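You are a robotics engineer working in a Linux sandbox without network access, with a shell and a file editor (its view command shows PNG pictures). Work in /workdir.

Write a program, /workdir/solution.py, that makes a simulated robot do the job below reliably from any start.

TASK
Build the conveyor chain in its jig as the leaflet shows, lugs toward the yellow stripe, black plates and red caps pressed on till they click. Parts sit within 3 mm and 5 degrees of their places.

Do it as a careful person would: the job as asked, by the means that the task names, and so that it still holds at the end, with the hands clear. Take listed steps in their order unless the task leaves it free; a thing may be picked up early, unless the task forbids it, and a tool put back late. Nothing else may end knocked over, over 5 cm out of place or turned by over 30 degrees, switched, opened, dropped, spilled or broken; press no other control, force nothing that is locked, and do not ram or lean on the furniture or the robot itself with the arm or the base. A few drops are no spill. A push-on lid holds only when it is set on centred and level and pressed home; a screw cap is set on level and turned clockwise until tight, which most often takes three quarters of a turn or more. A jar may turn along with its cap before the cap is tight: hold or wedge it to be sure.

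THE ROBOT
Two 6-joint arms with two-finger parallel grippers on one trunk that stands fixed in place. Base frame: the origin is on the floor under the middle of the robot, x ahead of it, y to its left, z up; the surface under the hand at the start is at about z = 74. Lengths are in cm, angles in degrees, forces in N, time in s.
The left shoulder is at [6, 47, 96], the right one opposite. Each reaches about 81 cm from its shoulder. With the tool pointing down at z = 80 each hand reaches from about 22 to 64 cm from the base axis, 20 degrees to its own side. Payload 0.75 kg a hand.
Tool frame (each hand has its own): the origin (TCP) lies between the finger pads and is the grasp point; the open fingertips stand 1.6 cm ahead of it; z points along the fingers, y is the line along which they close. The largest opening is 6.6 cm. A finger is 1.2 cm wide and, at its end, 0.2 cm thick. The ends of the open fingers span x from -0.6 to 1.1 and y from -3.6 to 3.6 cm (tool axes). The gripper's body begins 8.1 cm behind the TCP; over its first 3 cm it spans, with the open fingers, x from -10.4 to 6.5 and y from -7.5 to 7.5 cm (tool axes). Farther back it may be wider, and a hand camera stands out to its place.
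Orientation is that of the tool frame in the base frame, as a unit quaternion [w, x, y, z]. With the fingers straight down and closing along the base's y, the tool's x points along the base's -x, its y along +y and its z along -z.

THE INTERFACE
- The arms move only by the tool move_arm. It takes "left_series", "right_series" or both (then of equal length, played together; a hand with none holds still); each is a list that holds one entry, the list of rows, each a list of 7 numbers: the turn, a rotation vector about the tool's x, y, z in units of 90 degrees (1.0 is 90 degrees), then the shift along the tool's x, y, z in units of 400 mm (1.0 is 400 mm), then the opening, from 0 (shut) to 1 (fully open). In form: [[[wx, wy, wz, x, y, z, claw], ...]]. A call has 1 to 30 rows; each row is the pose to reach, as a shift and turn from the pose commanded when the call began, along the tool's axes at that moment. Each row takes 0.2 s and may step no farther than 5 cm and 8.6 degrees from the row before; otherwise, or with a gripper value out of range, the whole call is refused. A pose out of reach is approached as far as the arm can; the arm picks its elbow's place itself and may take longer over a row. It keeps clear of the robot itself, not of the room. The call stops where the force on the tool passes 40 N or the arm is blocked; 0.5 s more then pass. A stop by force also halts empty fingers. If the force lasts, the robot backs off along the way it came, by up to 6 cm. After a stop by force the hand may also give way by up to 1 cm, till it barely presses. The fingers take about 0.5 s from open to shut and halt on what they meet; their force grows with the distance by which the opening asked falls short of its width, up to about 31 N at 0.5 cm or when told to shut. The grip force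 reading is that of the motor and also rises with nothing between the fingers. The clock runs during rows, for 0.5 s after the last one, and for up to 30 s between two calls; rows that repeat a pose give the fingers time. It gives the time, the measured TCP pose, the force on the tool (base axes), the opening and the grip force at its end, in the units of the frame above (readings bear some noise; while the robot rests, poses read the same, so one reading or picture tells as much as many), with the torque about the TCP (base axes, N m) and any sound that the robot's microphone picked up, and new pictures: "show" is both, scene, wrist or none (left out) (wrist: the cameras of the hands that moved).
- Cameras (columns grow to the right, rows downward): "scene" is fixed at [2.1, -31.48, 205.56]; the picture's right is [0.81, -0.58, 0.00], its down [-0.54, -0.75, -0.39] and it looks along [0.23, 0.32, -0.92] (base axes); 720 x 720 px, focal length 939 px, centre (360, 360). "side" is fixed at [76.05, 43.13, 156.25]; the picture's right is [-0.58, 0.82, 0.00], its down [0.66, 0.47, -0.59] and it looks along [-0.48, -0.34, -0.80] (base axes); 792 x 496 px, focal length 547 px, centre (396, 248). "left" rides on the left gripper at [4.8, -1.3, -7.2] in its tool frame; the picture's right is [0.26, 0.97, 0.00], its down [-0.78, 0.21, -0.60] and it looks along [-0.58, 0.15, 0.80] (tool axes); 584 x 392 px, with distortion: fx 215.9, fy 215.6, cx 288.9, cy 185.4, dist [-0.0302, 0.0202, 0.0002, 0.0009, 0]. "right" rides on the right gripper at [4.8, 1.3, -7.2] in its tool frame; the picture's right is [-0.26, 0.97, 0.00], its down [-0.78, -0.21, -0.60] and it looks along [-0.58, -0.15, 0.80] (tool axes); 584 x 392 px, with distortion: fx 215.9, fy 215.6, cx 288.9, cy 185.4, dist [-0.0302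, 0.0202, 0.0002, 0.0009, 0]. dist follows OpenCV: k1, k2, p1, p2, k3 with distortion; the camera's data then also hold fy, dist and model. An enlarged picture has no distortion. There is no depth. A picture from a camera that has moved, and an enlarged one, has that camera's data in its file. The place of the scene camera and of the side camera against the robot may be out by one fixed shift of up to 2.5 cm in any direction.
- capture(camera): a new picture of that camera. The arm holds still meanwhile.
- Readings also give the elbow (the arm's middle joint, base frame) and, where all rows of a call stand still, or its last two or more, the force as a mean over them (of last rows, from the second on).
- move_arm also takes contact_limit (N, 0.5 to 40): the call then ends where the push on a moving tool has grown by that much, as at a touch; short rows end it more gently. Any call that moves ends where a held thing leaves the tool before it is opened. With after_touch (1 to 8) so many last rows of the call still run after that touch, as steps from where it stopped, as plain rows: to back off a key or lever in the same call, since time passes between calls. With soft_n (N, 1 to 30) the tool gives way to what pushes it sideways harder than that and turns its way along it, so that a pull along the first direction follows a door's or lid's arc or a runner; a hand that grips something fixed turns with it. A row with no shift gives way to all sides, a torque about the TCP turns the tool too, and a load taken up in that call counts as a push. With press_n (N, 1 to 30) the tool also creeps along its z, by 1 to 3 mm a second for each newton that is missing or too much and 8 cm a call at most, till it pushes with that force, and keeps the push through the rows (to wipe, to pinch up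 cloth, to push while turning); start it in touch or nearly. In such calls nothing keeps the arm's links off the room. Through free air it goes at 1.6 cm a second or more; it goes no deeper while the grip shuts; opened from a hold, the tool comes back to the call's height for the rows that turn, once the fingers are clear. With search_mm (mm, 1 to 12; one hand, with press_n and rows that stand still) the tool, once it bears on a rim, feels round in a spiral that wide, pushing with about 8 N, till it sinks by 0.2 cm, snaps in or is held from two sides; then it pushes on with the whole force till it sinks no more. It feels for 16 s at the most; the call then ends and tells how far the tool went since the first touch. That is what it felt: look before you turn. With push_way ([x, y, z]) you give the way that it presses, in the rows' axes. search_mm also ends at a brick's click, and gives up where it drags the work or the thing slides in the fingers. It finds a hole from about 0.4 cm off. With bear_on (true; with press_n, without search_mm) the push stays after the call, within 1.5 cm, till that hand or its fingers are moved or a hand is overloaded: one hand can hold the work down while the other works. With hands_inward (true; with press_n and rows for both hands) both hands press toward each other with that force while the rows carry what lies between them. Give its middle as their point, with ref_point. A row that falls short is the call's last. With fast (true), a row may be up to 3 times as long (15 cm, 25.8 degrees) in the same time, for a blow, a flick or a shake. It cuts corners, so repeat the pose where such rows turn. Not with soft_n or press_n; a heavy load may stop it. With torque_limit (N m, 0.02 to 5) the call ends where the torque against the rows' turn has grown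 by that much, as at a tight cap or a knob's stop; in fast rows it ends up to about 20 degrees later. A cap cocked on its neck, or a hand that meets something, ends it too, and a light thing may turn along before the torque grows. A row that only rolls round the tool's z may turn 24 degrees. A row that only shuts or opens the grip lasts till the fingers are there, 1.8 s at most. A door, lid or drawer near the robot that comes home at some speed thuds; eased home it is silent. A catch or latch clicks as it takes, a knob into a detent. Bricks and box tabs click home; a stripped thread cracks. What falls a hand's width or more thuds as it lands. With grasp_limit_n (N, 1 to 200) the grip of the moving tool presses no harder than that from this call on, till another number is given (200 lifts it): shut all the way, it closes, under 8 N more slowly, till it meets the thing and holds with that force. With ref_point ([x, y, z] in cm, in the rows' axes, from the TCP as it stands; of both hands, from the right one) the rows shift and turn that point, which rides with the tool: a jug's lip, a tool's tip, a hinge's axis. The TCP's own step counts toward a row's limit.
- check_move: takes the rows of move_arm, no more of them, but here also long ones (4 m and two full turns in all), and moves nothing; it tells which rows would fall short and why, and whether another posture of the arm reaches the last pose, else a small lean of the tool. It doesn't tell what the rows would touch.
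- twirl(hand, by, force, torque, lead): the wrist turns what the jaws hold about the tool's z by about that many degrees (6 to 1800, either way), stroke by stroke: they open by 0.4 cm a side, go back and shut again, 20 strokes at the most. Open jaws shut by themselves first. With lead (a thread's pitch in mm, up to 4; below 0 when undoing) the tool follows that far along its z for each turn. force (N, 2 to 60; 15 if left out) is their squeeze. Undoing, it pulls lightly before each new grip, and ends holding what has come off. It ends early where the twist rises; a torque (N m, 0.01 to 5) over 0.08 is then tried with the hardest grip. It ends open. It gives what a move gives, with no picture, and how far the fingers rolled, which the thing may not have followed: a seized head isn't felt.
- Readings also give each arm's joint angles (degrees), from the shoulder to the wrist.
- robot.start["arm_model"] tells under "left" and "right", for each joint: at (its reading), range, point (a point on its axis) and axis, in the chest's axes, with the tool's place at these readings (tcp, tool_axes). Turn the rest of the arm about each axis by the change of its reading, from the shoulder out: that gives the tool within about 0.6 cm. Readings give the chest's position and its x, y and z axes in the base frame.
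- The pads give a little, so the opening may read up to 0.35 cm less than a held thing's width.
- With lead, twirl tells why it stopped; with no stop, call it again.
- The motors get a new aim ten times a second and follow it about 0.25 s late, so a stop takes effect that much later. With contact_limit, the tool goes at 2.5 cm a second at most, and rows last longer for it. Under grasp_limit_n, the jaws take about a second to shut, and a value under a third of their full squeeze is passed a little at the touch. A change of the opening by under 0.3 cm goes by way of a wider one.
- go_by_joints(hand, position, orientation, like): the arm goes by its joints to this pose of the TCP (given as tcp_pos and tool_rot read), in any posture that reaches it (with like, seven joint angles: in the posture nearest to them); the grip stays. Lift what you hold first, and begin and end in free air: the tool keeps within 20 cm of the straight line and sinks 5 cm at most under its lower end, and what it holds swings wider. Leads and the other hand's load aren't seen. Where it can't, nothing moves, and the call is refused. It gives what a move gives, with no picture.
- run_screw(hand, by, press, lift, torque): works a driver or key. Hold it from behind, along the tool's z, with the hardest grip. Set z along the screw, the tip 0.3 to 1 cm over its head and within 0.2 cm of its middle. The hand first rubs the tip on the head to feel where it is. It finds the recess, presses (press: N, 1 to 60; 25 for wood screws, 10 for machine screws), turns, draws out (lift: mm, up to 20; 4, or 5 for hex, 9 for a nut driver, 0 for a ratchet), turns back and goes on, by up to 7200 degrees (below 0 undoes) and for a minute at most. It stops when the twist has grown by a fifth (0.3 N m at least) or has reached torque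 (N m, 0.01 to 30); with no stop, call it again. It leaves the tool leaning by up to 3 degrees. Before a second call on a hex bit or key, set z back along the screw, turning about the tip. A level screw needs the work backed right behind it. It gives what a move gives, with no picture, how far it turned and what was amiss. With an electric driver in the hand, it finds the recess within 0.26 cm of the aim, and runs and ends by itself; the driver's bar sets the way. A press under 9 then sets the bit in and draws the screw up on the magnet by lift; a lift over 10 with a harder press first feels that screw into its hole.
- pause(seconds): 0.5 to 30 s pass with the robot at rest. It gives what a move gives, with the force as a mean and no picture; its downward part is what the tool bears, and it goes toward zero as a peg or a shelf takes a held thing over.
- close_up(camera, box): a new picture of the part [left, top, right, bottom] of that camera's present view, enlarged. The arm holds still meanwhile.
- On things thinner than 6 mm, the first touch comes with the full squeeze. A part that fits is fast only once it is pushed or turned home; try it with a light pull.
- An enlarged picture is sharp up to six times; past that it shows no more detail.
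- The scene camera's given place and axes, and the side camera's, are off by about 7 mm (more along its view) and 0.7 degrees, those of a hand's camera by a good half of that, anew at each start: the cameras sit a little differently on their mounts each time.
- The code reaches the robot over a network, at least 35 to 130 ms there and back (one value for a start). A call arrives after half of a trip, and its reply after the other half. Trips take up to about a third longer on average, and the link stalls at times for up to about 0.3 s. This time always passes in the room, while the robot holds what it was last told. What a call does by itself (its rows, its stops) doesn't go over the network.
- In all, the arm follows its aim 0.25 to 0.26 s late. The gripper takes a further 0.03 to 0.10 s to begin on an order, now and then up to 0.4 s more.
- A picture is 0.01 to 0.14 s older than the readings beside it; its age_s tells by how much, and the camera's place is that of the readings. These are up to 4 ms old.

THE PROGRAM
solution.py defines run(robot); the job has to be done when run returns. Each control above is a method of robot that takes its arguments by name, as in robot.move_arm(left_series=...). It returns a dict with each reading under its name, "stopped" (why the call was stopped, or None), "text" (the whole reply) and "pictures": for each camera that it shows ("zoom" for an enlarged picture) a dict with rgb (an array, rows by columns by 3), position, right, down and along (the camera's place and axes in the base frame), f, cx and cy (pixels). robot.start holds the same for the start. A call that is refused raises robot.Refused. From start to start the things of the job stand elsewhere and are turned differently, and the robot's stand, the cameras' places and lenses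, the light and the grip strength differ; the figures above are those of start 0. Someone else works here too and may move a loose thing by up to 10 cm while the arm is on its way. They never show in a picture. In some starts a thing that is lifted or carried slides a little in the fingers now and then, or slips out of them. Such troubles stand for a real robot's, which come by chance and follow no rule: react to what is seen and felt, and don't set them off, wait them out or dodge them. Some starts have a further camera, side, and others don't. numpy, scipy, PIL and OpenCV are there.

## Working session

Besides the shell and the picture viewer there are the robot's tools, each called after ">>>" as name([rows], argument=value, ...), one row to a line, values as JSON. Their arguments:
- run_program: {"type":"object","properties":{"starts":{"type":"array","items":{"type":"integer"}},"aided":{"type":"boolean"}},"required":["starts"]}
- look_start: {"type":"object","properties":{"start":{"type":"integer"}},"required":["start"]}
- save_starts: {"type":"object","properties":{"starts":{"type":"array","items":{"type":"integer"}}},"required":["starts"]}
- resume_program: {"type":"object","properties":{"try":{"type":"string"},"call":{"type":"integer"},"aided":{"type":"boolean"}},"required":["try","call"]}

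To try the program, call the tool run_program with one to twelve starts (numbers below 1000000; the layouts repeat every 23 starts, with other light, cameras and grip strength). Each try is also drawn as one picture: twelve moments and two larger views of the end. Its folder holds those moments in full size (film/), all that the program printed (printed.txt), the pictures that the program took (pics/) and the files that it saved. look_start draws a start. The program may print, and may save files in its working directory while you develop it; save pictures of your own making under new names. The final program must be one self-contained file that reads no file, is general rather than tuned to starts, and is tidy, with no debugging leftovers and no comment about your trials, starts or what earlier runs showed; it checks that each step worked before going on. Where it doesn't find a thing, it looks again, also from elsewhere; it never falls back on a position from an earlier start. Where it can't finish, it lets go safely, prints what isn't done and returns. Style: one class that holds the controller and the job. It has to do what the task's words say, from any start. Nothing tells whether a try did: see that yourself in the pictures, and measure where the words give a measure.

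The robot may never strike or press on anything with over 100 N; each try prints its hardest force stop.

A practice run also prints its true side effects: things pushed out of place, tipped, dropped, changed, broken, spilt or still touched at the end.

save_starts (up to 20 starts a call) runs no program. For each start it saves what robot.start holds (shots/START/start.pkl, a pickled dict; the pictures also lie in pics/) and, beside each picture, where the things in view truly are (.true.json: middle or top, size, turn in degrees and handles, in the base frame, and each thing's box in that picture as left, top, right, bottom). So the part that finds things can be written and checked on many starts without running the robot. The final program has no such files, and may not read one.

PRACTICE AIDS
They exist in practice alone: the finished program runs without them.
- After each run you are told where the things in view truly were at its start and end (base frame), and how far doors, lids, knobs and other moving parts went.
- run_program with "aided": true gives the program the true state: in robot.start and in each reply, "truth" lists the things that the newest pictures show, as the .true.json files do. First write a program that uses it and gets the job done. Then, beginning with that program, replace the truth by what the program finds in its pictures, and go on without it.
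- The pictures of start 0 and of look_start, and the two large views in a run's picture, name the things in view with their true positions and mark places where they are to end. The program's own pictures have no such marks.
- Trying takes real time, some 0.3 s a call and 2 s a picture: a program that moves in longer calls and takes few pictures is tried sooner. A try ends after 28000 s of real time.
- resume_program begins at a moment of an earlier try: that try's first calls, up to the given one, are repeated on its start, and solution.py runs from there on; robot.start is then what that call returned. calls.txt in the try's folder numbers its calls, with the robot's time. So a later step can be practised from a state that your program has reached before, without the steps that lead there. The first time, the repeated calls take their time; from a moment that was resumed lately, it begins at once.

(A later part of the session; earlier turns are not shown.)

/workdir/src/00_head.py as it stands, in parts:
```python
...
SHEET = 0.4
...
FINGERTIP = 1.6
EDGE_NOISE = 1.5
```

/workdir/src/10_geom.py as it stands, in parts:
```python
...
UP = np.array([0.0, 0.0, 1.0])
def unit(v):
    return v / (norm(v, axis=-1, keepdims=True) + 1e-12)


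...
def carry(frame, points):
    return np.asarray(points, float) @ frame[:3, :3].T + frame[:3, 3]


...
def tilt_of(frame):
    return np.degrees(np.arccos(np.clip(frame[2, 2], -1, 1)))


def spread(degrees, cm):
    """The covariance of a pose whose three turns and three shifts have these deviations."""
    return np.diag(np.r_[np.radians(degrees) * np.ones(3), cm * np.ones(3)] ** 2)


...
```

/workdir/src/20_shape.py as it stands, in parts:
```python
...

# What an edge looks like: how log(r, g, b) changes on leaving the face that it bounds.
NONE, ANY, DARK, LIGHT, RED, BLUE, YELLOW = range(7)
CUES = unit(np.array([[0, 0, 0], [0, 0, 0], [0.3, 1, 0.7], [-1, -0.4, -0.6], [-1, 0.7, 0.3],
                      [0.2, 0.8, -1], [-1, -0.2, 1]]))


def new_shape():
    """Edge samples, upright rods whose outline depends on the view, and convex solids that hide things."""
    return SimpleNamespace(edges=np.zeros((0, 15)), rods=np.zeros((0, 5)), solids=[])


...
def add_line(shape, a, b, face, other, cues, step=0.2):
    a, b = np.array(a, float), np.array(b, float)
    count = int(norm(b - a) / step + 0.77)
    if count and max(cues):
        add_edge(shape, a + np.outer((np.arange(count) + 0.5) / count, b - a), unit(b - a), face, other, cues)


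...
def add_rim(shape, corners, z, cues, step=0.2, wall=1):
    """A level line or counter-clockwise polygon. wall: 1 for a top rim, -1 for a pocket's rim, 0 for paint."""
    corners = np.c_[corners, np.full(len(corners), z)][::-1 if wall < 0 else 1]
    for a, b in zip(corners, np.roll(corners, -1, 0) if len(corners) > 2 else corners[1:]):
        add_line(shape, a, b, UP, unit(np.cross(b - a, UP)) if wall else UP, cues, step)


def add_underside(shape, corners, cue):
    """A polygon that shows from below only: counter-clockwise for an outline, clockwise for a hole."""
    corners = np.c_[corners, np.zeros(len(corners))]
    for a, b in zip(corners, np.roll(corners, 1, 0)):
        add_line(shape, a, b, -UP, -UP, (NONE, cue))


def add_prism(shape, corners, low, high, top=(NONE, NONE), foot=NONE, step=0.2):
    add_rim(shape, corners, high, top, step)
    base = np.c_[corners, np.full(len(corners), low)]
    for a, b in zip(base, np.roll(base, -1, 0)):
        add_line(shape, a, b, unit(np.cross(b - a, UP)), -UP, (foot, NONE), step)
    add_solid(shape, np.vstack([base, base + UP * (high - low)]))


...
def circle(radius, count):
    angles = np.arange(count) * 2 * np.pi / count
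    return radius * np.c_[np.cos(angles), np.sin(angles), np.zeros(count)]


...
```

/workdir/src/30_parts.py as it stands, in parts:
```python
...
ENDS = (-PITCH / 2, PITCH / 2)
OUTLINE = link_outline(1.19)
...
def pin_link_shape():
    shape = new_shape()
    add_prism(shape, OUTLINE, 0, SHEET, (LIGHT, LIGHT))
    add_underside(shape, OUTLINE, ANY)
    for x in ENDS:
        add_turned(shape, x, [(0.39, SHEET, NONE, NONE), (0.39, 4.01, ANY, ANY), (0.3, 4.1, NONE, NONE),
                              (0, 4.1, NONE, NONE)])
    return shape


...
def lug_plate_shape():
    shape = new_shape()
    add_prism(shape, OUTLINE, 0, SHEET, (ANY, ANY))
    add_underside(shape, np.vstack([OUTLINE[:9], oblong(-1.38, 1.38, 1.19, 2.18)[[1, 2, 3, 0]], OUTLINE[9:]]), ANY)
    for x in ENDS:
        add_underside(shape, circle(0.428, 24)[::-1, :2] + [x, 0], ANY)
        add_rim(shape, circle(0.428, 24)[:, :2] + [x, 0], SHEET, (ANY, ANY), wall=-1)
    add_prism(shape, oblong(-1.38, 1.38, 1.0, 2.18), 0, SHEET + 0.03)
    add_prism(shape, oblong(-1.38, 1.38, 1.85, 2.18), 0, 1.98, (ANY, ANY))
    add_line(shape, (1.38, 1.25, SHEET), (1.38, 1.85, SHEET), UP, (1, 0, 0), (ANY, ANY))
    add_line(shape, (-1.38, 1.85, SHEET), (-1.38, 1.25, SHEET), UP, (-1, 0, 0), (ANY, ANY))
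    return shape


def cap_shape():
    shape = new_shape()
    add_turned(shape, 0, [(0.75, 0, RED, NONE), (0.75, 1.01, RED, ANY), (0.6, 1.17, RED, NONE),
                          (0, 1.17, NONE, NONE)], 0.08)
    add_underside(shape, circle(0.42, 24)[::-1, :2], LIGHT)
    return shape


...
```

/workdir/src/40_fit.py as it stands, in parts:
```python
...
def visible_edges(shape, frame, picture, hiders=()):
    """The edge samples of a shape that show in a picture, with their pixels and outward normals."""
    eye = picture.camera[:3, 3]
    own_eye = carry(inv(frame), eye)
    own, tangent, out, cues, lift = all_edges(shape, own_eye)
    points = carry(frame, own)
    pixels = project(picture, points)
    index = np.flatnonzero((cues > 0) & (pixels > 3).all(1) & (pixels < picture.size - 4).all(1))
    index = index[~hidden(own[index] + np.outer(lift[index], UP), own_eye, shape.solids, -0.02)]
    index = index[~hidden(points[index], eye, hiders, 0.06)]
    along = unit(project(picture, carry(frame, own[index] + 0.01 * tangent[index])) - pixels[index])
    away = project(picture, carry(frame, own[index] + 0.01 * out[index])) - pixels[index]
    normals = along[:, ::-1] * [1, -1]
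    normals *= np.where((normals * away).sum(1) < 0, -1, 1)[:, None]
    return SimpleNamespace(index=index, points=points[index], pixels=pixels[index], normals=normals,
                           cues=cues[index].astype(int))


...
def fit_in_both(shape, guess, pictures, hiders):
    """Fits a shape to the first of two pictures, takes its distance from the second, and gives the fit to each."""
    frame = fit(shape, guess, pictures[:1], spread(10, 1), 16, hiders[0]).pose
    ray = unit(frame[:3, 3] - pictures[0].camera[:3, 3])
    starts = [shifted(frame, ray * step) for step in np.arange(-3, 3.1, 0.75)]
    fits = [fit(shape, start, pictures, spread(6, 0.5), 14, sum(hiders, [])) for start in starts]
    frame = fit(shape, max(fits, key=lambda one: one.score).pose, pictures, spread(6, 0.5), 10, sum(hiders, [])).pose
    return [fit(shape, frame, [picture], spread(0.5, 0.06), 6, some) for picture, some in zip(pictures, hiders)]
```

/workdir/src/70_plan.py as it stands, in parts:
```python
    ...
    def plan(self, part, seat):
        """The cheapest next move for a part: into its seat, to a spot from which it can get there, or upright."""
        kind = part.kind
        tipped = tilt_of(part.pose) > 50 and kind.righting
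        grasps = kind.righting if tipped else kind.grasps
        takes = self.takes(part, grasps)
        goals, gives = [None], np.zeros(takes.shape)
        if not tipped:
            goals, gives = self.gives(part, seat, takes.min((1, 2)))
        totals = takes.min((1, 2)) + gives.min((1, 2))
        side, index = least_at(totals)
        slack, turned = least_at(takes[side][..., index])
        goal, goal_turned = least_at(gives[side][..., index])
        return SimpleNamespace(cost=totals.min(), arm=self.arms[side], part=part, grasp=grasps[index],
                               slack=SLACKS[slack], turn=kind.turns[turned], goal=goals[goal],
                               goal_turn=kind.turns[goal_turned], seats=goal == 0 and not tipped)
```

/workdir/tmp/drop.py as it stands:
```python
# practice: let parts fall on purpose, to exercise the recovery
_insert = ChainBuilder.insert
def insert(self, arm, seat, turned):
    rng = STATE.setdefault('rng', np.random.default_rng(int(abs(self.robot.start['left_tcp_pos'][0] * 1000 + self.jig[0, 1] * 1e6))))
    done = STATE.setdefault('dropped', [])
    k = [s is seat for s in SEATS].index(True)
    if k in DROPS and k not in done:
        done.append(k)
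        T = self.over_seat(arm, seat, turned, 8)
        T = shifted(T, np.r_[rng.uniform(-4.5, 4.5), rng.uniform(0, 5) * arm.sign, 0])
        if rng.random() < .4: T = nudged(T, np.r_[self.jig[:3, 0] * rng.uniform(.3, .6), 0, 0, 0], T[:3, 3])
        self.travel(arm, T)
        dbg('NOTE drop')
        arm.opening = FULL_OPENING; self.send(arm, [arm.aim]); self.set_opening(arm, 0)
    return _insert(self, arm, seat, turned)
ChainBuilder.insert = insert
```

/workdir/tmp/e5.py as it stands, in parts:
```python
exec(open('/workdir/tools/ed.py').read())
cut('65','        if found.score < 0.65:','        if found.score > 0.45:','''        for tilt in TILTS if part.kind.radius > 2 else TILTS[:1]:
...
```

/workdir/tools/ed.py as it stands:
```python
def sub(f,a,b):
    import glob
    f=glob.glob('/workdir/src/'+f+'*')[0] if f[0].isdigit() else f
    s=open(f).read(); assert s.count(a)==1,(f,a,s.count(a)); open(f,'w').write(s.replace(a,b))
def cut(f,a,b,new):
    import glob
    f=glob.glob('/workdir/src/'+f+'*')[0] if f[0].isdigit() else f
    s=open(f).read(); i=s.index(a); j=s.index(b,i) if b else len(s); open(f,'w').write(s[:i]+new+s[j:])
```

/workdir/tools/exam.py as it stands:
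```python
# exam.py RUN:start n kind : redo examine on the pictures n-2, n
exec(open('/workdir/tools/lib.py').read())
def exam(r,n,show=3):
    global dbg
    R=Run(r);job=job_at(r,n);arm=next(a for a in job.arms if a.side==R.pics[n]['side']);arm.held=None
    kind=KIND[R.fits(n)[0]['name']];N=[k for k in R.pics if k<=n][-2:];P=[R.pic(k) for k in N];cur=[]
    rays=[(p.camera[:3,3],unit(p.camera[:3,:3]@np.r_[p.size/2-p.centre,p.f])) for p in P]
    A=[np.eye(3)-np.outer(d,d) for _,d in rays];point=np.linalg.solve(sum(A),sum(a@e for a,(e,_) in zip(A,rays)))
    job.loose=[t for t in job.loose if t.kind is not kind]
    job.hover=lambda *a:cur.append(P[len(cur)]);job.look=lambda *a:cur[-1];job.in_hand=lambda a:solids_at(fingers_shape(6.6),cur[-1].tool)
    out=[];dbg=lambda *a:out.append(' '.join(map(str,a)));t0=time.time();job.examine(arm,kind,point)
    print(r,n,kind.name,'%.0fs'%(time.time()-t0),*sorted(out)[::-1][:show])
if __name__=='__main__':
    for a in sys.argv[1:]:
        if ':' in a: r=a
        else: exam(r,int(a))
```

View /workdir/tmp/a.jpg

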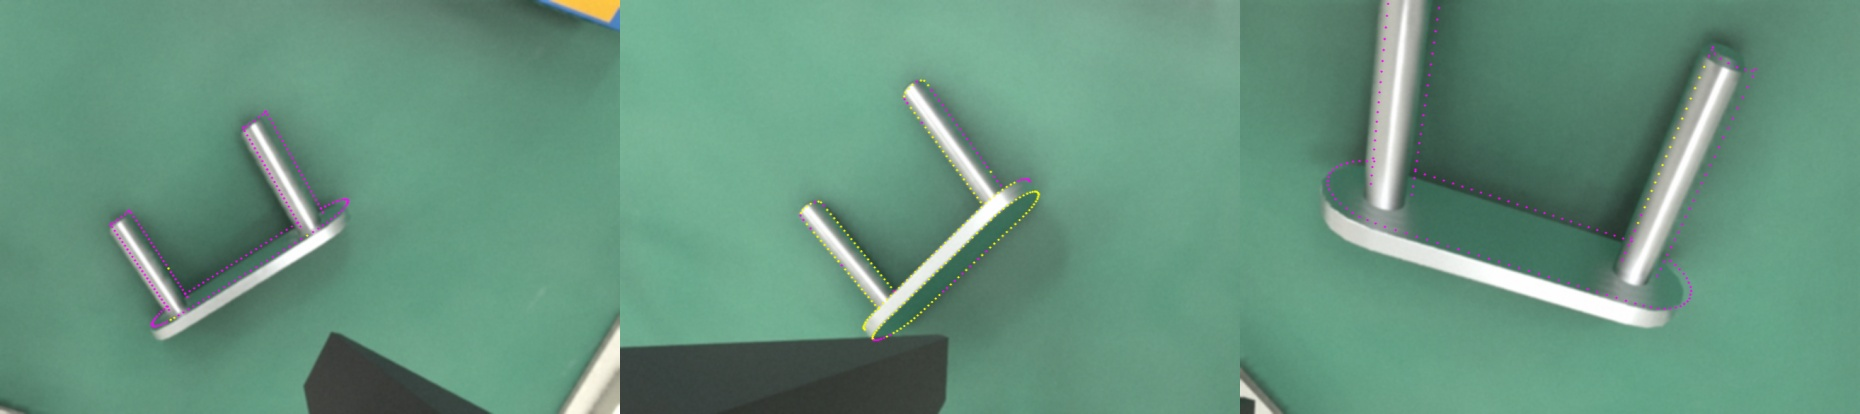

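```bash
cd /workdir && cat > tmp/e.py <<'E'
exec(open('/workdir/tools/ed.py').read())
cut('20','def add_underside','def add_prism','''def add_mouth(shape, x, radius):
    """A hole in the underside."""
    corners = circle(radius, 24) + (x, 0, 0)
    for a, b in zip(corners, np.roll(corners, -1, 0)):
        add_line(shape, a, b, -UP, -UP, (NONE, ANY))


''')
sub('20','-UP, (foot, NONE), step)','-UP, (foot, foot if foot == MIRROR else NONE), step)')
cut('20','# What an edge','def new_shape','''# What an edge looks like: how log(r, g, b) changes on leaving the face that it bounds.
# Upright steel mirrors the mat, so that its foot shows only once it is tipped over.
NONE, ANY, DARK, LIGHT, RED, BLUE, YELLOW, MIRROR = range(8)
CUES = unit(np.array([[0, 0, 0], [0, 0, 0], [0.3, 1, 0.7], [-1, -0.4, -0.6], [-1, 0.7, 0.3],
                      [0.2, 0.8, -1], [-1, -0.2, 1]]))
WHEN_UPRIGHT = np.array([NONE, ANY, DARK, LIGHT, RED, BLUE, YELLOW, NONE])
WHEN_TIPPED = np.array([NONE, ANY, DARK, ANY, RED, BLUE, YELLOW, ANY])


''')
sub('00','EDGE_NOISE = 1.5\n','EDGE_NOISE = 1.5\nTIPPED = 50\n')
sub('70','tilt_of(part.pose) > 50','tilt_of(part.pose) > TIPPED')
sub('30','''(LIGHT, LIGHT))
    add_underside(shape, OUTLINE, ANY)
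''','''(LIGHT, LIGHT), MIRROR)
''')
cut('30','''    add_prism(shape, OUTLINE, 0, SHEET, (ANY, ANY))''','''        add_rim(shape, circle(0.428''','''    add_prism(shape, OUTLINE, 0, SHEET, (ANY, ANY), MIRROR)
    for x in ENDS:
        add_mouth(shape, x, 0.428)
''')
sub('30','0, 1.98, (ANY, ANY))','0, 1.98, (ANY, ANY), MIRROR)')
sub('30','add_underside(shape, circle(0.42, 24)[::-1, :2], LIGHT)','add_mouth(shape, 0, 0.42)')
sub('40','''    points = carry(frame, own)
''','''    cues = (WHEN_TIPPED if tilt_of(frame) > TIPPED else WHEN_UPRIGHT)[cues.astype(int)]
    points = carry(frame, own)
''')
sub('40','''normals=normals,
                           cues=cues[index].astype(int))''','''normals=normals, cues=cues[index])''')
sub('40','spread(0.5, 0.06), 6, some)','spread(0.5, 0.1), 12, some)')
E
python3 tmp/e.py; python3 tools/exam.py 023:25 129 133 179 183 207 231
```

```text
023:25 129 pin link 6s NOTE found (54.02 21.06 75.38 y-37.7 t102.5)   try 0.68 0.70 222 250 (54.02 21.06 75.38 y-37.7 t102.5)   try 0.64 0.21 262 221 (54.64 21.31 75.02 y-30.2 t118.3)
023:25 133 pin link 6s NOTE found (54.14 21.01 75.42 y-37.5 t102.6)   try 0.69 0.70 250 241 (54.14 21.01 75.42 y-37.5 t102.6)   try 0.62 0.31 258 216 (54.73 21.27 74.86 y-38.4 t115.3)
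023:25 179 pin link 7s NOTE found (54.30 20.90 75.12 y-36.9 t102.6)   try 0.68 0.15 259 230 (54.73 21.79 74.05 y-45.5 t116.6)   try 0.67 0.18 262 231 (54.51 21.63 74.56 y-48.8 t116.7)
023:25 183 pin link 7s NOTE found (54.23 21.02 75.40 y-37.4 t102.7)   try 0.71 0.56 243 249 (54.01 21.09 75.27 y-37.7 t102.5)   try 0.67 0.72 249 242 (54.23 21.02 75.40 y-37.4 t102.7)
023:25 207 pin link 6s NOTE found (53.73 14.42 74.02 y0.1 t0.4)   try 0.78 0.80 221 187 (53.73 14.42 74.02 y0.1 t0.4)   try 0.71 0.75 193 220 (53.59 14.43 73.81 y0.3 t3.1)
023:25 231 pin link 7s NOTE found (42.51 7.99 76.06 y-90.6 t0.3)   try 0.83 0.76 219 218 (42.51 7.99 76.06 y-90.6 t0.3)   try 0.83 0.76 219 218 (42.51 7.99 76.06 y-90.6 t0.3)
```

```bash
cd /workdir && (echo "DROPS=(1,3,7,12,14,17)"; cat tmp/drop.py) > tmp/d6.py; ./mk tmp/d6.py
```

```text
(no output)
```

>>> run_program(starts=[26,27,28,29,30,31], aided=true)

```text
start 26: the program ran to its end; ended at 273 s after 219 calls; force stops 0; side effects: none; picture: runs/024_start26/film.png
truly, at the start (base frame, cm): pin link middle [56.7, 9.9, 76.1], turned -137.0 degrees; lug plate middle [72.3, -22.3, 75.0], turned -66.0 degrees; pin link middle [31.2, -21.0, 76.1], turned 85.0 degrees; lug plate middle [55.6, -26.5, 76.4], turned -86.0 degrees; bush link middle [36.3, 45.7, 75.2], turned -103.0 degrees; bush link middle [38.6, 32.8, 75.2], turned -81.0 degrees; bush link middle [30.6, 30.6, 75.2], turned -56.0 degrees; white chain roller middle [35.1, 10.5, 74.8], turned 49.0 degrees; white chain roller middle [39.8, -0.5, 74.8], turned 117.0 degrees; white chain roller middle [32.0, -1.3, 74.8], turned -8.0 degrees; white chain roller middle [57.6, 20.2, 74.8], turned 44.0 degrees; white chain roller middle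 [39.8, -19.3, 74.8], turned 74.0 degrees; white chain roller middle [29.2, 8.8, 74.8], turned 174.0 degrees; red pin cap middle [37.8, -30.7, 74.6], turned -89.0 degrees; red pin cap middle [31.8, -5.7, 74.6], turned 72.0 degrees; red pin cap middle [43.8, -39.7, 74.6], turned 108.0 degrees
truly, at the end (base frame, cm): pin link middle [47.2, 9.7, 77.7], turned -90.0 degrees; lug plate middle [72.3, -22.3, 75.0], turned -66.0 degrees; pin link middle [63.4, 0.0, 76.1], turned -50.0 degrees; lug plate middle [55.6, -26.5, 76.4], turned -86.0 degrees; bush link middle [36.3, 45.7, 75.2], turned -103.0 degrees; bush link middle [38.6, 32.8, 75.2], turned -81.0 degrees; bush link middle [30.6, 30.6, 75.2], turned -56.0 degrees; white chain roller middle [35.1, 10.5, 74.8], turned 49.0 degrees; white chain roller middle [39.8, -0.5, 74.8], turned 117.0 degrees; white chain roller middle [32.0, -1.3, 74.8], turned -8.0 degrees; white chain roller middle [57.6, 20.2, 74.8], turned 44.0 degrees; white chain roller middle [39.8, -19.3, 74.8], turned 74.0 degrees; white chain roller middle [29.2, 8.8, 74.8], turned 174.0 degrees; red pin cap middle [37.8, -30.7, 74.6], turned -89.0 degrees; red pin cap middle [31.8, -5.7, 74.6], turned 72.0 degrees; red pin cap middle [43.8, -39.7, 74.6], turned 108.0 degrees
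Not done: the pin link at joints [3, 4].
Not done: the bush link at joints [0, 1].
Not done: the bush link at joints [2, 3].
Not done: the bush link at joints [4, 5].
Not done: the roller at joints [0].
Not done: the roller at joints [1].
Not done: the roller at joints [2].
Not done: the roller at joints [3].
Not done: the roller at joints [4].
Not done: the roller at joints [5].
Not done: the black plate at joints [0, 1].
Not done: the black plate at joints [2, 3].
Not done: the black plate at joints [4, 5].
Not done: the lug plate at joints [1, 2].
Not done: the lug plate at joints [3, 4].
Not done: the cap at joints [1].
Not done: the cap at joints [2].
Not done: the cap at joints [3].
Not done: the cap at joints [4].
built 1 calls 219 sim 273 real 356 cpu 63

start 27: the program ran to its end; ended at 204 s after 169 calls; force stops 0; side effects: none; picture: runs/024_start27/film.png
truly, at the start (base frame, cm): pin link middle [39.0, 10.6, 76.1], turned -120.0 degrees; lug plate middle [35.0, -16.3, 75.2], turned -56.0 degrees; pin link middle [56.1, -11.1, 76.1], turned -176.0 degrees; lug plate middle [46.3, -22.0, 76.4], turned -84.0 degrees; bush link middle [39.3, 42.4, 75.2], turned -91.0 degrees; bush link middle [38.5, 25.0, 75.2], turned -82.0 degrees; bush link middle [33.3, 34.8, 75.2], turned -94.0 degrees; white chain roller middle [40.8, -3.2, 74.8], turned 152.0 degrees; white chain roller middle [45.3, -34.3, 74.8], turned 155.0 degrees; white chain roller middle [31.4, -1.7, 74.8], turned -20.0 degrees; white chain roller middle [36.0, -35.6, 74.8], turned -163.0 degrees; white chain roller middle [33.2, 19.7, 74.8], turned 39.0 degrees; white chain roller middle [61.6, -30.9, 74.8], turned 36.0 degrees; red pin cap middle [40.4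, -35.7, 74.6], turned -17.0 degrees; red pin cap middle [26.4, -27.3, 74.6], turned 45.0 degrees; red pin cap middle [39.6, 2.4, 74.6], turned -39.0 degrees
truly, at the end (base frame, cm): pin link middle [47.2, 9.7, 77.7], turned -90.0 degrees; lug plate middle [35.0, -16.3, 75.2], turned -56.0 degrees; pin link middle [62.6, -0.8, 76.1], turned 143.0 degrees; lug plate middle [46.3, -22.0, 76.4], turned -84.0 degrees; bush link middle [39.3, 42.4, 75.2], turned -91.0 degrees; bush link middle [38.5, 25.0, 75.2], turned -82.0 degrees; bush link middle [33.3, 34.8, 75.2], turned -94.0 degrees; white chain roller middle [40.8, -3.2, 74.8], turned 152.0 degrees; white chain roller middle [45.3, -34.3, 74.8], turned 155.0 degrees; white chain roller middle [31.4, -1.7, 74.8], turned -20.0 degrees; white chain roller middle [36.0, -35.6, 74.8], turned -163.0 degrees; white chain roller middle [33.2, 19.7, 74.8], turned 39.0 degrees; white chain roller middle [61.6, -30.9, 74.8], turned 36.0 degrees; red pin cap middle [40.4, -35.7, 74.6], turned -17.0 degrees; red pin cap middle [26.4, -27.3, 74.6], turned 45.0 degrees; red pin cap middle [39.6, 2.4, 74.6], turned -39.0 degrees
Not done: the pin link at joints [3, 4].
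Not done: the bush link at joints [0, 1].
Not done: the bush link at joints [2, 3].
Not done: the bush link at joints [4, 5].
Not done: the roller at joints [0].
Not done: the roller at joints [1].
Not done: the roller at joints [2].
Not done: the roller at joints [3].
Not done: the roller at joints [4].
Not done: the roller at joints [5].
Not done: the black plate at joints [0, 1].
Not done: the black plate at joints [2, 3].
Not done: the black plate at joints [4, 5].
Not done: the lug plate at joints [1, 2].
Not done: the lug plate at joints [3, 4].
Not done: the cap at joints [1].
Not done: the cap at joints [2].
Not done: the cap at joints [3].
Not done: the cap at joints [4].
built 1 calls 169 sim 204 real 281 cpu 52

start 28: the program ran to its end; ended at 4680 s after 2646 calls; force stops 1, the hardest at 40 N; side effects: none; picture: runs/024_start28/film.png
truly, at the start (base frame, cm): pin link middle [29.5, 25.0, 76.1], turned -94.0 degrees; lug plate middle [45.1, -24.8, 76.4], turned -77.0 degrees; pin link middle [24.0, 24.4, 76.1], turned -93.0 degrees; lug plate middle [30.8, -21.8, 75.0], turned -87.0 degrees; bush link middle [35.1, 51.7, 75.2], turned -74.0 degrees; bush link middle [30.6, 39.3, 75.2], turned -89.0 degrees; bush link middle [26.2, 43.6, 75.2], turned -87.0 degrees; white chain roller middle [30.7, -0.9, 74.8], turned -123.0 degrees; white chain roller middle [50.6, 6.0, 74.8], turned -72.0 degrees; white chain roller middle [34.6, 6.8, 74.8], turned 167.0 degrees; white chain roller middle [56.1, 16.2, 74.8], turned 31.0 degrees; white chain roller middle [51.4, -8.9, 74.8], turned -129.0 degrees; white chain roller middle [42.1, -13.4, 74.8], turned 77.0 degrees; red pin cap middle [53.0, -1.7, 74.6], turned 36.0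 degrees; red pin cap middle [29.6, 6.8, 74.6], turned 50.0 degrees; red pin cap middle [23.0, -6.4, 74.6], turned 149.0 degrees
truly, at the end (base frame, cm): pin link middle [42.2, 14.7, 77.7], turned 90.0 degrees; lug plate middle [42.7, 4.6, 79.4], turned -90.0 degrees; pin link middle [42.2, 4.6, 77.7], turned -90.0 degrees; lug plate middle [42.7, 14.7, 79.4], turned -90.0 degrees; bush link middle [42.2, 19.8, 77.2], turned -90.0 degrees; bush link middle [42.2, -0.5, 77.2], turned 91.0 degrees; bush link middle [42.2, 9.7, 77.2], turned 90.0 degrees; white chain roller middle [42.2, -3.0, 77.2], turned 3.0 degrees; white chain roller middle [42.2, 12.2, 77.2], turned -32.0 degrees; white chain roller middle [42.3, 22.4, 77.2], turned 0.0 degrees; white chain roller middle [42.2, 17.3, 77.2], turned -75.0 degrees; white chain roller middle [42.2, 2.0, 77.2], turned -122.0 degrees; white chain roller middle [42.2, 7.1, 77.2], turned 150.0 degrees; red pin cap middle [42.2, 7.1, 79.5], turned 7.0 degrees; red pin cap middle [42.2, 17.3, 79.5], turned 162.0 degrees; red pin cap middle [42.2, 12.2, 79.5], turned -85.0 degrees
built 20 calls 2646 sim 4680 real 11911 cpu 474

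start 29: the program ran to its end; ended at 959 s after 608 calls; force stops 0; side effects: none; picture: runs/024_start29/film.png
truly, at the start (base frame, cm): pin link middle [67.1, 45.0, 76.1], turned -152.0 degrees; lug plate middle [46.9, -20.3, 76.4], turned -75.0 degrees; pin link middle [30.5, 25.0, 76.1], turned -41.0 degrees; lug plate middle [60.0, -15.6, 75.3], turned -152.0 degrees; bush link middle [40.5, 52.7, 75.2], turned -126.0 degrees; bush link middle [39.6, 28.0, 75.2], turned -110.0 degrees; bush link middle [31.2, 39.6, 75.2], turned -107.0 degrees; white chain roller middle [33.8, -9.8, 74.8], turned -158.0 degrees; white chain roller middle [53.5, -29.5, 74.8], turned 52.0 degrees; white chain roller middle [60.3, -8.3, 74.8], turned 118.0 degrees; white chain roller middle [40.8, -6.8, 74.8], turned 76.0 degrees; white chain roller middle [59.3, 2.3, 74.8], turned 160.0 degrees; white chain roller middle [34.3, 12.3, 74.8], turned -66.0 degrees; red pin cap middle [28.1, -13.1, 74.6], turned -108.0 degrees; red pin cap middle [30.5, -25.7, 74.6], turned 60.0 degrees; red pin cap middle [53.4, -9.4, 74.6], turned -30.0 degrees
truly, at the end (base frame, cm): pin link middle [47.2, 4.6, 77.7], turned -90.0 degrees; lug plate middle [46.9, -20.3, 76.4], turned -75.0 degrees; pin link middle [47.2, 14.7, 77.7], turned 90.0 degrees; lug plate middle [60.0, -15.6, 75.3], turned -152.0 degrees; bush link middle [47.2, 19.8, 77.2], turned -90.0 degrees; bush link middle [47.2, 9.7, 77.2], turned 90.0 degrees; bush link middle [47.2, -0.5, 77.2], turned -90.0 degrees; white chain roller middle [47.2, 17.2, 77.2], turned 165.0 degrees; white chain roller middle [47.2, 7.1, 77.2], turned 125.0 degrees; white chain roller middle [47.2,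 2.0, 77.2], turned 144.0 degrees; white chain roller middle [47.2, 12.2, 77.2], turned -177.0 degrees; white chain roller middle [66.0, -1.4, 74.8], turned -147.0 degrees; white chain roller middle [47.2, 22.3, 77.2], turned -75.0 degrees; red pin cap middle [28.1, -13.1, 74.6], turned -108.0 degrees; red pin cap middle [30.5, -25.7, 74.6], turned 60.0 degrees; red pin cap middle [53.4, -9.4, 74.6], turned -30.0 degrees
Not done: the roller at joints [5].
Not done: the black plate at joints [0, 1].
Not done: the black plate at joints [2, 3].
Not done: the black plate at joints [4, 5].
Not done: the lug plate at joints [1, 2].
Not done: the lug plate at joints [3, 4].
Not done: the cap at joints [1].
Not done: the cap at joints [2].
Not done: the cap at joints [3].
Not done: the cap at joints [4].
built 10 calls 608 sim 959 real 1288 cpu 178

start 30: the program ran to its end; ended at 1845 s after 1206 calls; force stops 0; side effects: none; picture: runs/024_start30/film.png
truly, at the start (base frame, cm): pin link middle [30.3, 14.5, 76.1], turned 58.0 degrees; lug plate middle [41.7, -23.2, 76.4], turned -86.0 degrees; pin link middle [55.1, 2.2, 76.1], turned 111.0 degrees; lug plate middle [48.4, -13.1, 75.0], turned -21.0 degrees; bush link middle [31.7, 50.4, 75.2], turned -116.0 degrees; bush link middle [33.4, 40.7, 75.2], turned -102.0 degrees; bush link middle [24.5, 28.0, 75.2], turned -73.0 degrees; white chain roller middle [26.3, -8.9, 74.8], turned -173.0 degrees; white chain roller middle [34.0, 0.3, 74.8], turned 39.0 degrees; white chain roller middle [55.1, 10.1, 74.8], turned -110.0 degrees; white chain roller middle [51.2, 25.8, 74.8], turned -23.0 degrees; white chain roller middle [36.0, -5.1, 74.8], turned -76.0 degrees; white chain roller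 middle [28.5, -3.2, 74.8], turned 64.0 degrees; red pin cap middle [24.1, -32.8, 74.6], turned -17.0 degrees; red pin cap middle [49.1, 6.7, 74.6], turned 84.0 degrees; red pin cap middle [49.5, 0.4, 74.6], turned 36.0 degrees
truly, at the end (base frame, cm): pin link middle [42.2, 14.8, 77.7], turned -90.0 degrees; lug plate middle [22.4, 22.1, 74.3], turned 131.0 degrees; pin link middle [42.2, 4.6, 77.7], turned 90.0 degrees; lug plate middle [48.4, -13.1, 75.0], turned -21.0 degrees; bush link middle [42.2, 19.8, 77.2], turned -90.0 degrees; bush link middle [42.2, -0.5, 77.2], turned 90.0 degrees; bush link middle [42.2, 9.7, 77.2], turned 90.0 degrees; white chain roller middle [42.2, 2.0, 77.2], turned 76.0 degrees; white chain roller middle [42.2, 17.3, 77.2], turned -7.0 degrees; white chain roller middle [42.2, -3.1, 77.2], turned -125.0 degrees; white chain roller middle [42.2, 22.4, 77.2], turned 104.0 degrees; white chain roller middle [42.1, 7.1, 77.2], turned -87.0 degrees; white chain roller middle [42.1, 12.2, 77.2], turned 45.0 degrees; red pin cap middle [24.1, -32.8, 74.6], turned -17.0 degrees; red pin cap middle [49.1, 6.7, 74.6], turned 84.0 degrees; red pin cap middle [49.5, 0.4, 74.6], turned 36.0 degrees
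Not done: the lug plate at joints [1, 2].
Not done: the lug plate at joints [3, 4].
Not done: the cap at joints [1].
Not done: the cap at joints [2].
Not done: the cap at joints [3].
Not done: the cap at joints [4].
built 14 calls 1206 sim 1844 real 2287 cpu 352

start 31: the program ran to its end; ended at 1637 s after 1041 calls; force stops 0; side effects: none; picture: runs/024_start31/film.png
truly, at the start (base frame, cm): pin link middle [48.5, 53.6, 76.1], turned 47.0 degrees; lug plate middle [34.6, -20.5, 75.4], turned 66.0 degrees; pin link middle [52.4, 4.2, 76.1], turned 137.0 degrees; lug plate middle [44.8, -17.3, 76.4], turned -74.0 degrees; bush link middle [31.1, 49.4, 75.2], turned -97.0 degrees; bush link middle [23.8, 26.6, 75.2], turned -104.0 degrees; bush link middle [32.9, 36.7, 75.2], turned -91.0 degrees; white chain roller middle [33.2, 16.5, 74.8], turned -144.0 degrees; white chain roller middle [32.1, 9.3, 74.8], turned -55.0 degrees; white chain roller middle [33.9, 0.3, 74.8], turned -122.0 degrees; white chain roller middle [28.0, -11.8, 74.8], turned -66.0 degrees; white chain roller middle [61.4, -16.6, 74.8], turned -97.0 degrees; white chain roller middle [51.0, -7.9, 74.8], turned 83.0 degrees; red pin cap middle [53.8, -29.9, 74.6], turned 9.0 degrees; red pin cap middle [54.0, -18.3, 74.6], turned 141.0 degrees; red pin cap middle [26.6, 18.3, 74.6], turned -161.0 degrees
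truly, at the end (base frame, cm): pin link middle [42.2, 14.7, 77.7], turned -90.0 degrees; lug plate middle [34.6, -20.5, 75.4], turned 66.0 degrees; pin link middle [42.2, 4.6, 77.7], turned 90.0 degrees; lug plate middle [51.4, 10.1, 75.0], turned -148.0 degrees; bush link middle [42.2, 19.8, 77.2], turned -91.0 degrees; bush link middle [42.2, 9.7, 77.2], turned 90.0 degrees; bush link middle [42.2, -0.5, 77.2], turned -90.0 degrees; white chain roller middle [42.2, 22.3, 77.2], turned -21.0 degrees; white chain roller middle [42.1, 17.3, 77.2], turned -49.0 degrees; white chain roller middle [42.2, -3.1, 77.2], turned -5.0 degrees; white chain roller middle [42.1, 12.2, 77.2], turned 25.0 degrees; white chain roller middle [42.2, 2.0, 77.2], turned -139.0 degrees; white chain roller middle [42.2, 7.1, 77.2], turned 95.0 degrees; red pin cap middle [53.8, -29.9, 74.6], turned 9.0 degrees; red pin cap middle [54.0, -18.3, 74.6], turned 141.0 degrees; red pin cap middle [26.6, 18.3, 74.6], turned -161.0 degrees
Not done: the lug plate at joints [1, 2].
Not done: the lug plate at joints [3, 4].
Not done: the cap at joints [1].
Not done: the cap at joints [2].
Not done: the cap at joints [3].
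Not done: the cap at joints [4].
built 14 calls 1041 sim 1637 real 2160 cpu 287
```

```bash
cd /workdir; ./sm 024 | sed 's/slipped out of fingers//g'
```

```text
start26: [2363242] | P1 l95 ok | P3 r126 {139 drop} 140:thud !141:P ! ok l202>(28) !211:fingers did not get down around P! ok
start27: [2363242] | P1 l103 ok | P3 r128 {140 drop} !142:P ! ok
start28: [2363242] | P1 l101 ok | P3 l130 {144 drop} !146:P ! {157 found (42.27 6.08 77.23 y34.7 t102.3)} ok r160> {188 found (29.42 20.67 74.08 y-30.1 t0.6)} l188 ok | B0 l228 ok | B2 l258 {271 drop} !273:B ! {284 found (32.00 22.86 75.28 y68.1 t104.8)} ok l287 ok | B4 l322>(6) {346 found (29.43 23.32 73.94 y-30.5 t0.7)} l346 ok | R0 l390 ok | R1 l421 ok | R2 l457 {470 drop} !472:R ! {482 found (45.11 1.30 76.16 y-91.0 t108.5)} r482>(28) l504 seat0.54 | R3 r541 ok | R4 r577 ok | R5 l628 ok | K0 l665 ok | K2 l703 {719 drop} 720:thud !721:K ! {731 found (35.98 12.81 74.05 y-71.0 t1.0)} l731 ok | K4 l765 !774:force on tool passed its limit at ! l776 l780(8) ok | L1 r817>(7) l837 {854 drop} !856:L ! {870 found (49.60 20.78 74.02 y-28.7 t0.1)} l870 ok | L3 r907 ok | C1 l939 ok | C2 l973 {988 drop} 989:thud !990:C ! {1000 found (29.95 24.74 74.15 y-119.9 t0.3)} l1000 e13 !1107:C did not go on! l1115 e13 !1239:C did not go on! l1247 e13 !1360:C did not go on! l1368 e13 !1488:C did not go on! l1496 e13 !1605:C did not go on! l1614 e13 !1725:C did not go on! l1733 e13 !1849:C did not go on! l1858 e13 !1976:C did not go on! l1985 e13 !2107:C did not go on! l2115 e13 !2239:C did not go on! l2248 e13 !2361:C did not go on! l2369 e13 !2479:C did not go on! l2488 {2497 found (49.39 24.73 74.81 y142.8 t90.7)} l2497 ok {2536 tamp [0.01 0.04 0.27]} | C3 r2544 ok | C4 l2584> {2611 found (32.58 26.95 74.06 y-119.6 t2.7)} l2611 ok
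start29: [2363242] | P1 l94 ok | P3 l128 {143 drop} !145:P ! {156 found (54.19 2.98 74.00 y68.2 t0.3)} ok l159 e2 ok | B0 l211 ok | B2 l241 {254 drop} !256:B ! {267 found (39.22 11.92 74.75 y0.9 t96.6)} ok l270 ok | B4 r306> r310> {337 found (32.15 -18.00 74.07 y31.1 t1.1)} r337 ok | R0 l366 ok | R1 l398 ok | R2 l438 {450 drop} !452:R ! {463 found (37.55 15.37 73.92 y-15.3 t0.4)} l463 ok | R3 r505 ok | R4 r539 !544:R was lost from sight! r546 {555 found (56.43 -1.58 73.94 y-52.1 t0.1)} r555 ok | R5 l587>(13)
start30: [2363242] | P1 l105 ok | P3 r138>(11) l156 {169 drop} !171:P ! ok {309 found (53.72 7.45 75.21 y-91.0 t105.0)} l309>(10) !318:fingers missed P! ok l323>(11) {348 found (29.22 17.82 75.05 y-30.4 t99.9)} l348> l367 ok | B0 l400 ok | B2 l433 !437:B was lost from sight! ok l442 {450 found (25.13 41.68 74.10 y-89.3 t0.9)} l450 {463 drop} !465:B ! {476 found (32.75 10.39 75.49 y47.0 t105.2)} ok l479 ok | B4 l517>(7) !527:fingers did not get down around B! l529>(8) !538:fingers did not get down around B! l540>(8) !551:fingers did not get down around B! l553>(10) !563:fingers did not get down around B! l565>(10) !574:fingers did not get down around B! l576>(9) {602 found (28.94 14.13 74.04 y-28.1 t1.1)} l602 ok | R0 l633 ok | R1 l663 ok | R2 l704 {717 drop} !719:R ! {729 found (26.24 13.20 73.97 y-8.4 t0.2)} l729 ok | R3 l765 ok | R4 r800 ok | R5 l835 ok | K0 l863 ok | K2 l894 {905 drop} !907:K ! {917 found (34.51 14.11 74.10 y83.2 t0.2)} l917 ok | K4 l950 ok | L1 r980>(6) l999 {1014 drop} !1016:L ! {1026 found (42.60 18.55 76.50 y-97.4 t78.3)} l1026>(41) {1034 found (42.49 19.10 77.00 y-96.9 t78.6)} l1034>(54) l1036> {1044 found (40.97 8.37 78.44 y89.9 t175.5)} l1044>(13) !1055:fingers missed L! l1057>(17) !1071:fingers missed L! l1073>(17) !1084:fingers missed L!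 l1086>(18) !1098:fingers missed L! l1100>(21) !1112:fingers missed L! l1114>(20) !1127:fingers missed L! l1129>(24) !1142:fingers missed L! l1144>(25) !1155:fingers missed L! l1157>(26) !1157:cannot reach that far! l1159>(26) !1159:cannot reach that far! l1161>(26) !1161:cannot reach that far! l1163>(26) !1176:fingers missed L! l1178>(26) !1191:fingers missed L! l1193>(29) !1204:fingers missed L!
start31: [2363242] | P1 l110 ok | P3 r140 {153 drop} !155:P ! {165 found (37.00 1.91 73.93 y-84.7 t0.2)} ok l168 ok | B0 l196 ok | B2 l228 {236 found (30.83 26.32 73.94 y-89.8 t0.7)} l236 {248 drop} !250:B ! {261 found (35.59 11.22 75.29 y76.8 t105.7)} ok l264 ok | B4 l302>(7) !313:fingers did not get down around B! l315>(8) {341 found (32.15 31.13 73.92 y-0.4 t0.8)} l341 ok | R0 l377 l379 ok | R1 l412 ok | R2 l452 {463 drop} !465:R ! {475 found (47.93 8.05 75.56 y-89.7 t93.0)} l475 seat0.52 | R3 r520 ok | R4 r556 seat0.53 | R5 l594>(8) !612:held thing left tool! {622 found (32.01 10.51 73.91 y96.8 t0.2)} l622 ok | K0 l655 ok | K2 l696 {710 drop} !712:K ! {722 found (49.81 9.73 74.03 y-89.2 t0.1)} l722 ok | K4 l759(11) ok | L1 r796>(6) l816 {831 drop} !833:L ! {847 found (40.98 17.46 78.46 y91.5 t175.4)} l847>(12) !858:fingers missed L! l860>(12) !874:fingers missed L! l876>(16) !887:fingers missed L! l889>(16) !901:fingers missed L! l903>(19) !915:fingers missed L! l917>(19) !929:fingers missed L! l931>(20) !945:fingers missed L! l947>(18) !958:fingers missed L! l960>(22) !972:fingers missed L! l974>(24) !986:fingers missed L! l988>(22) !999:fingers missed L! l1001>(24) !1013:fingers missed L! l1015>(26) !1025:fingers did not get down around L! l1027>(24) !1039:fingers missed L!
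```

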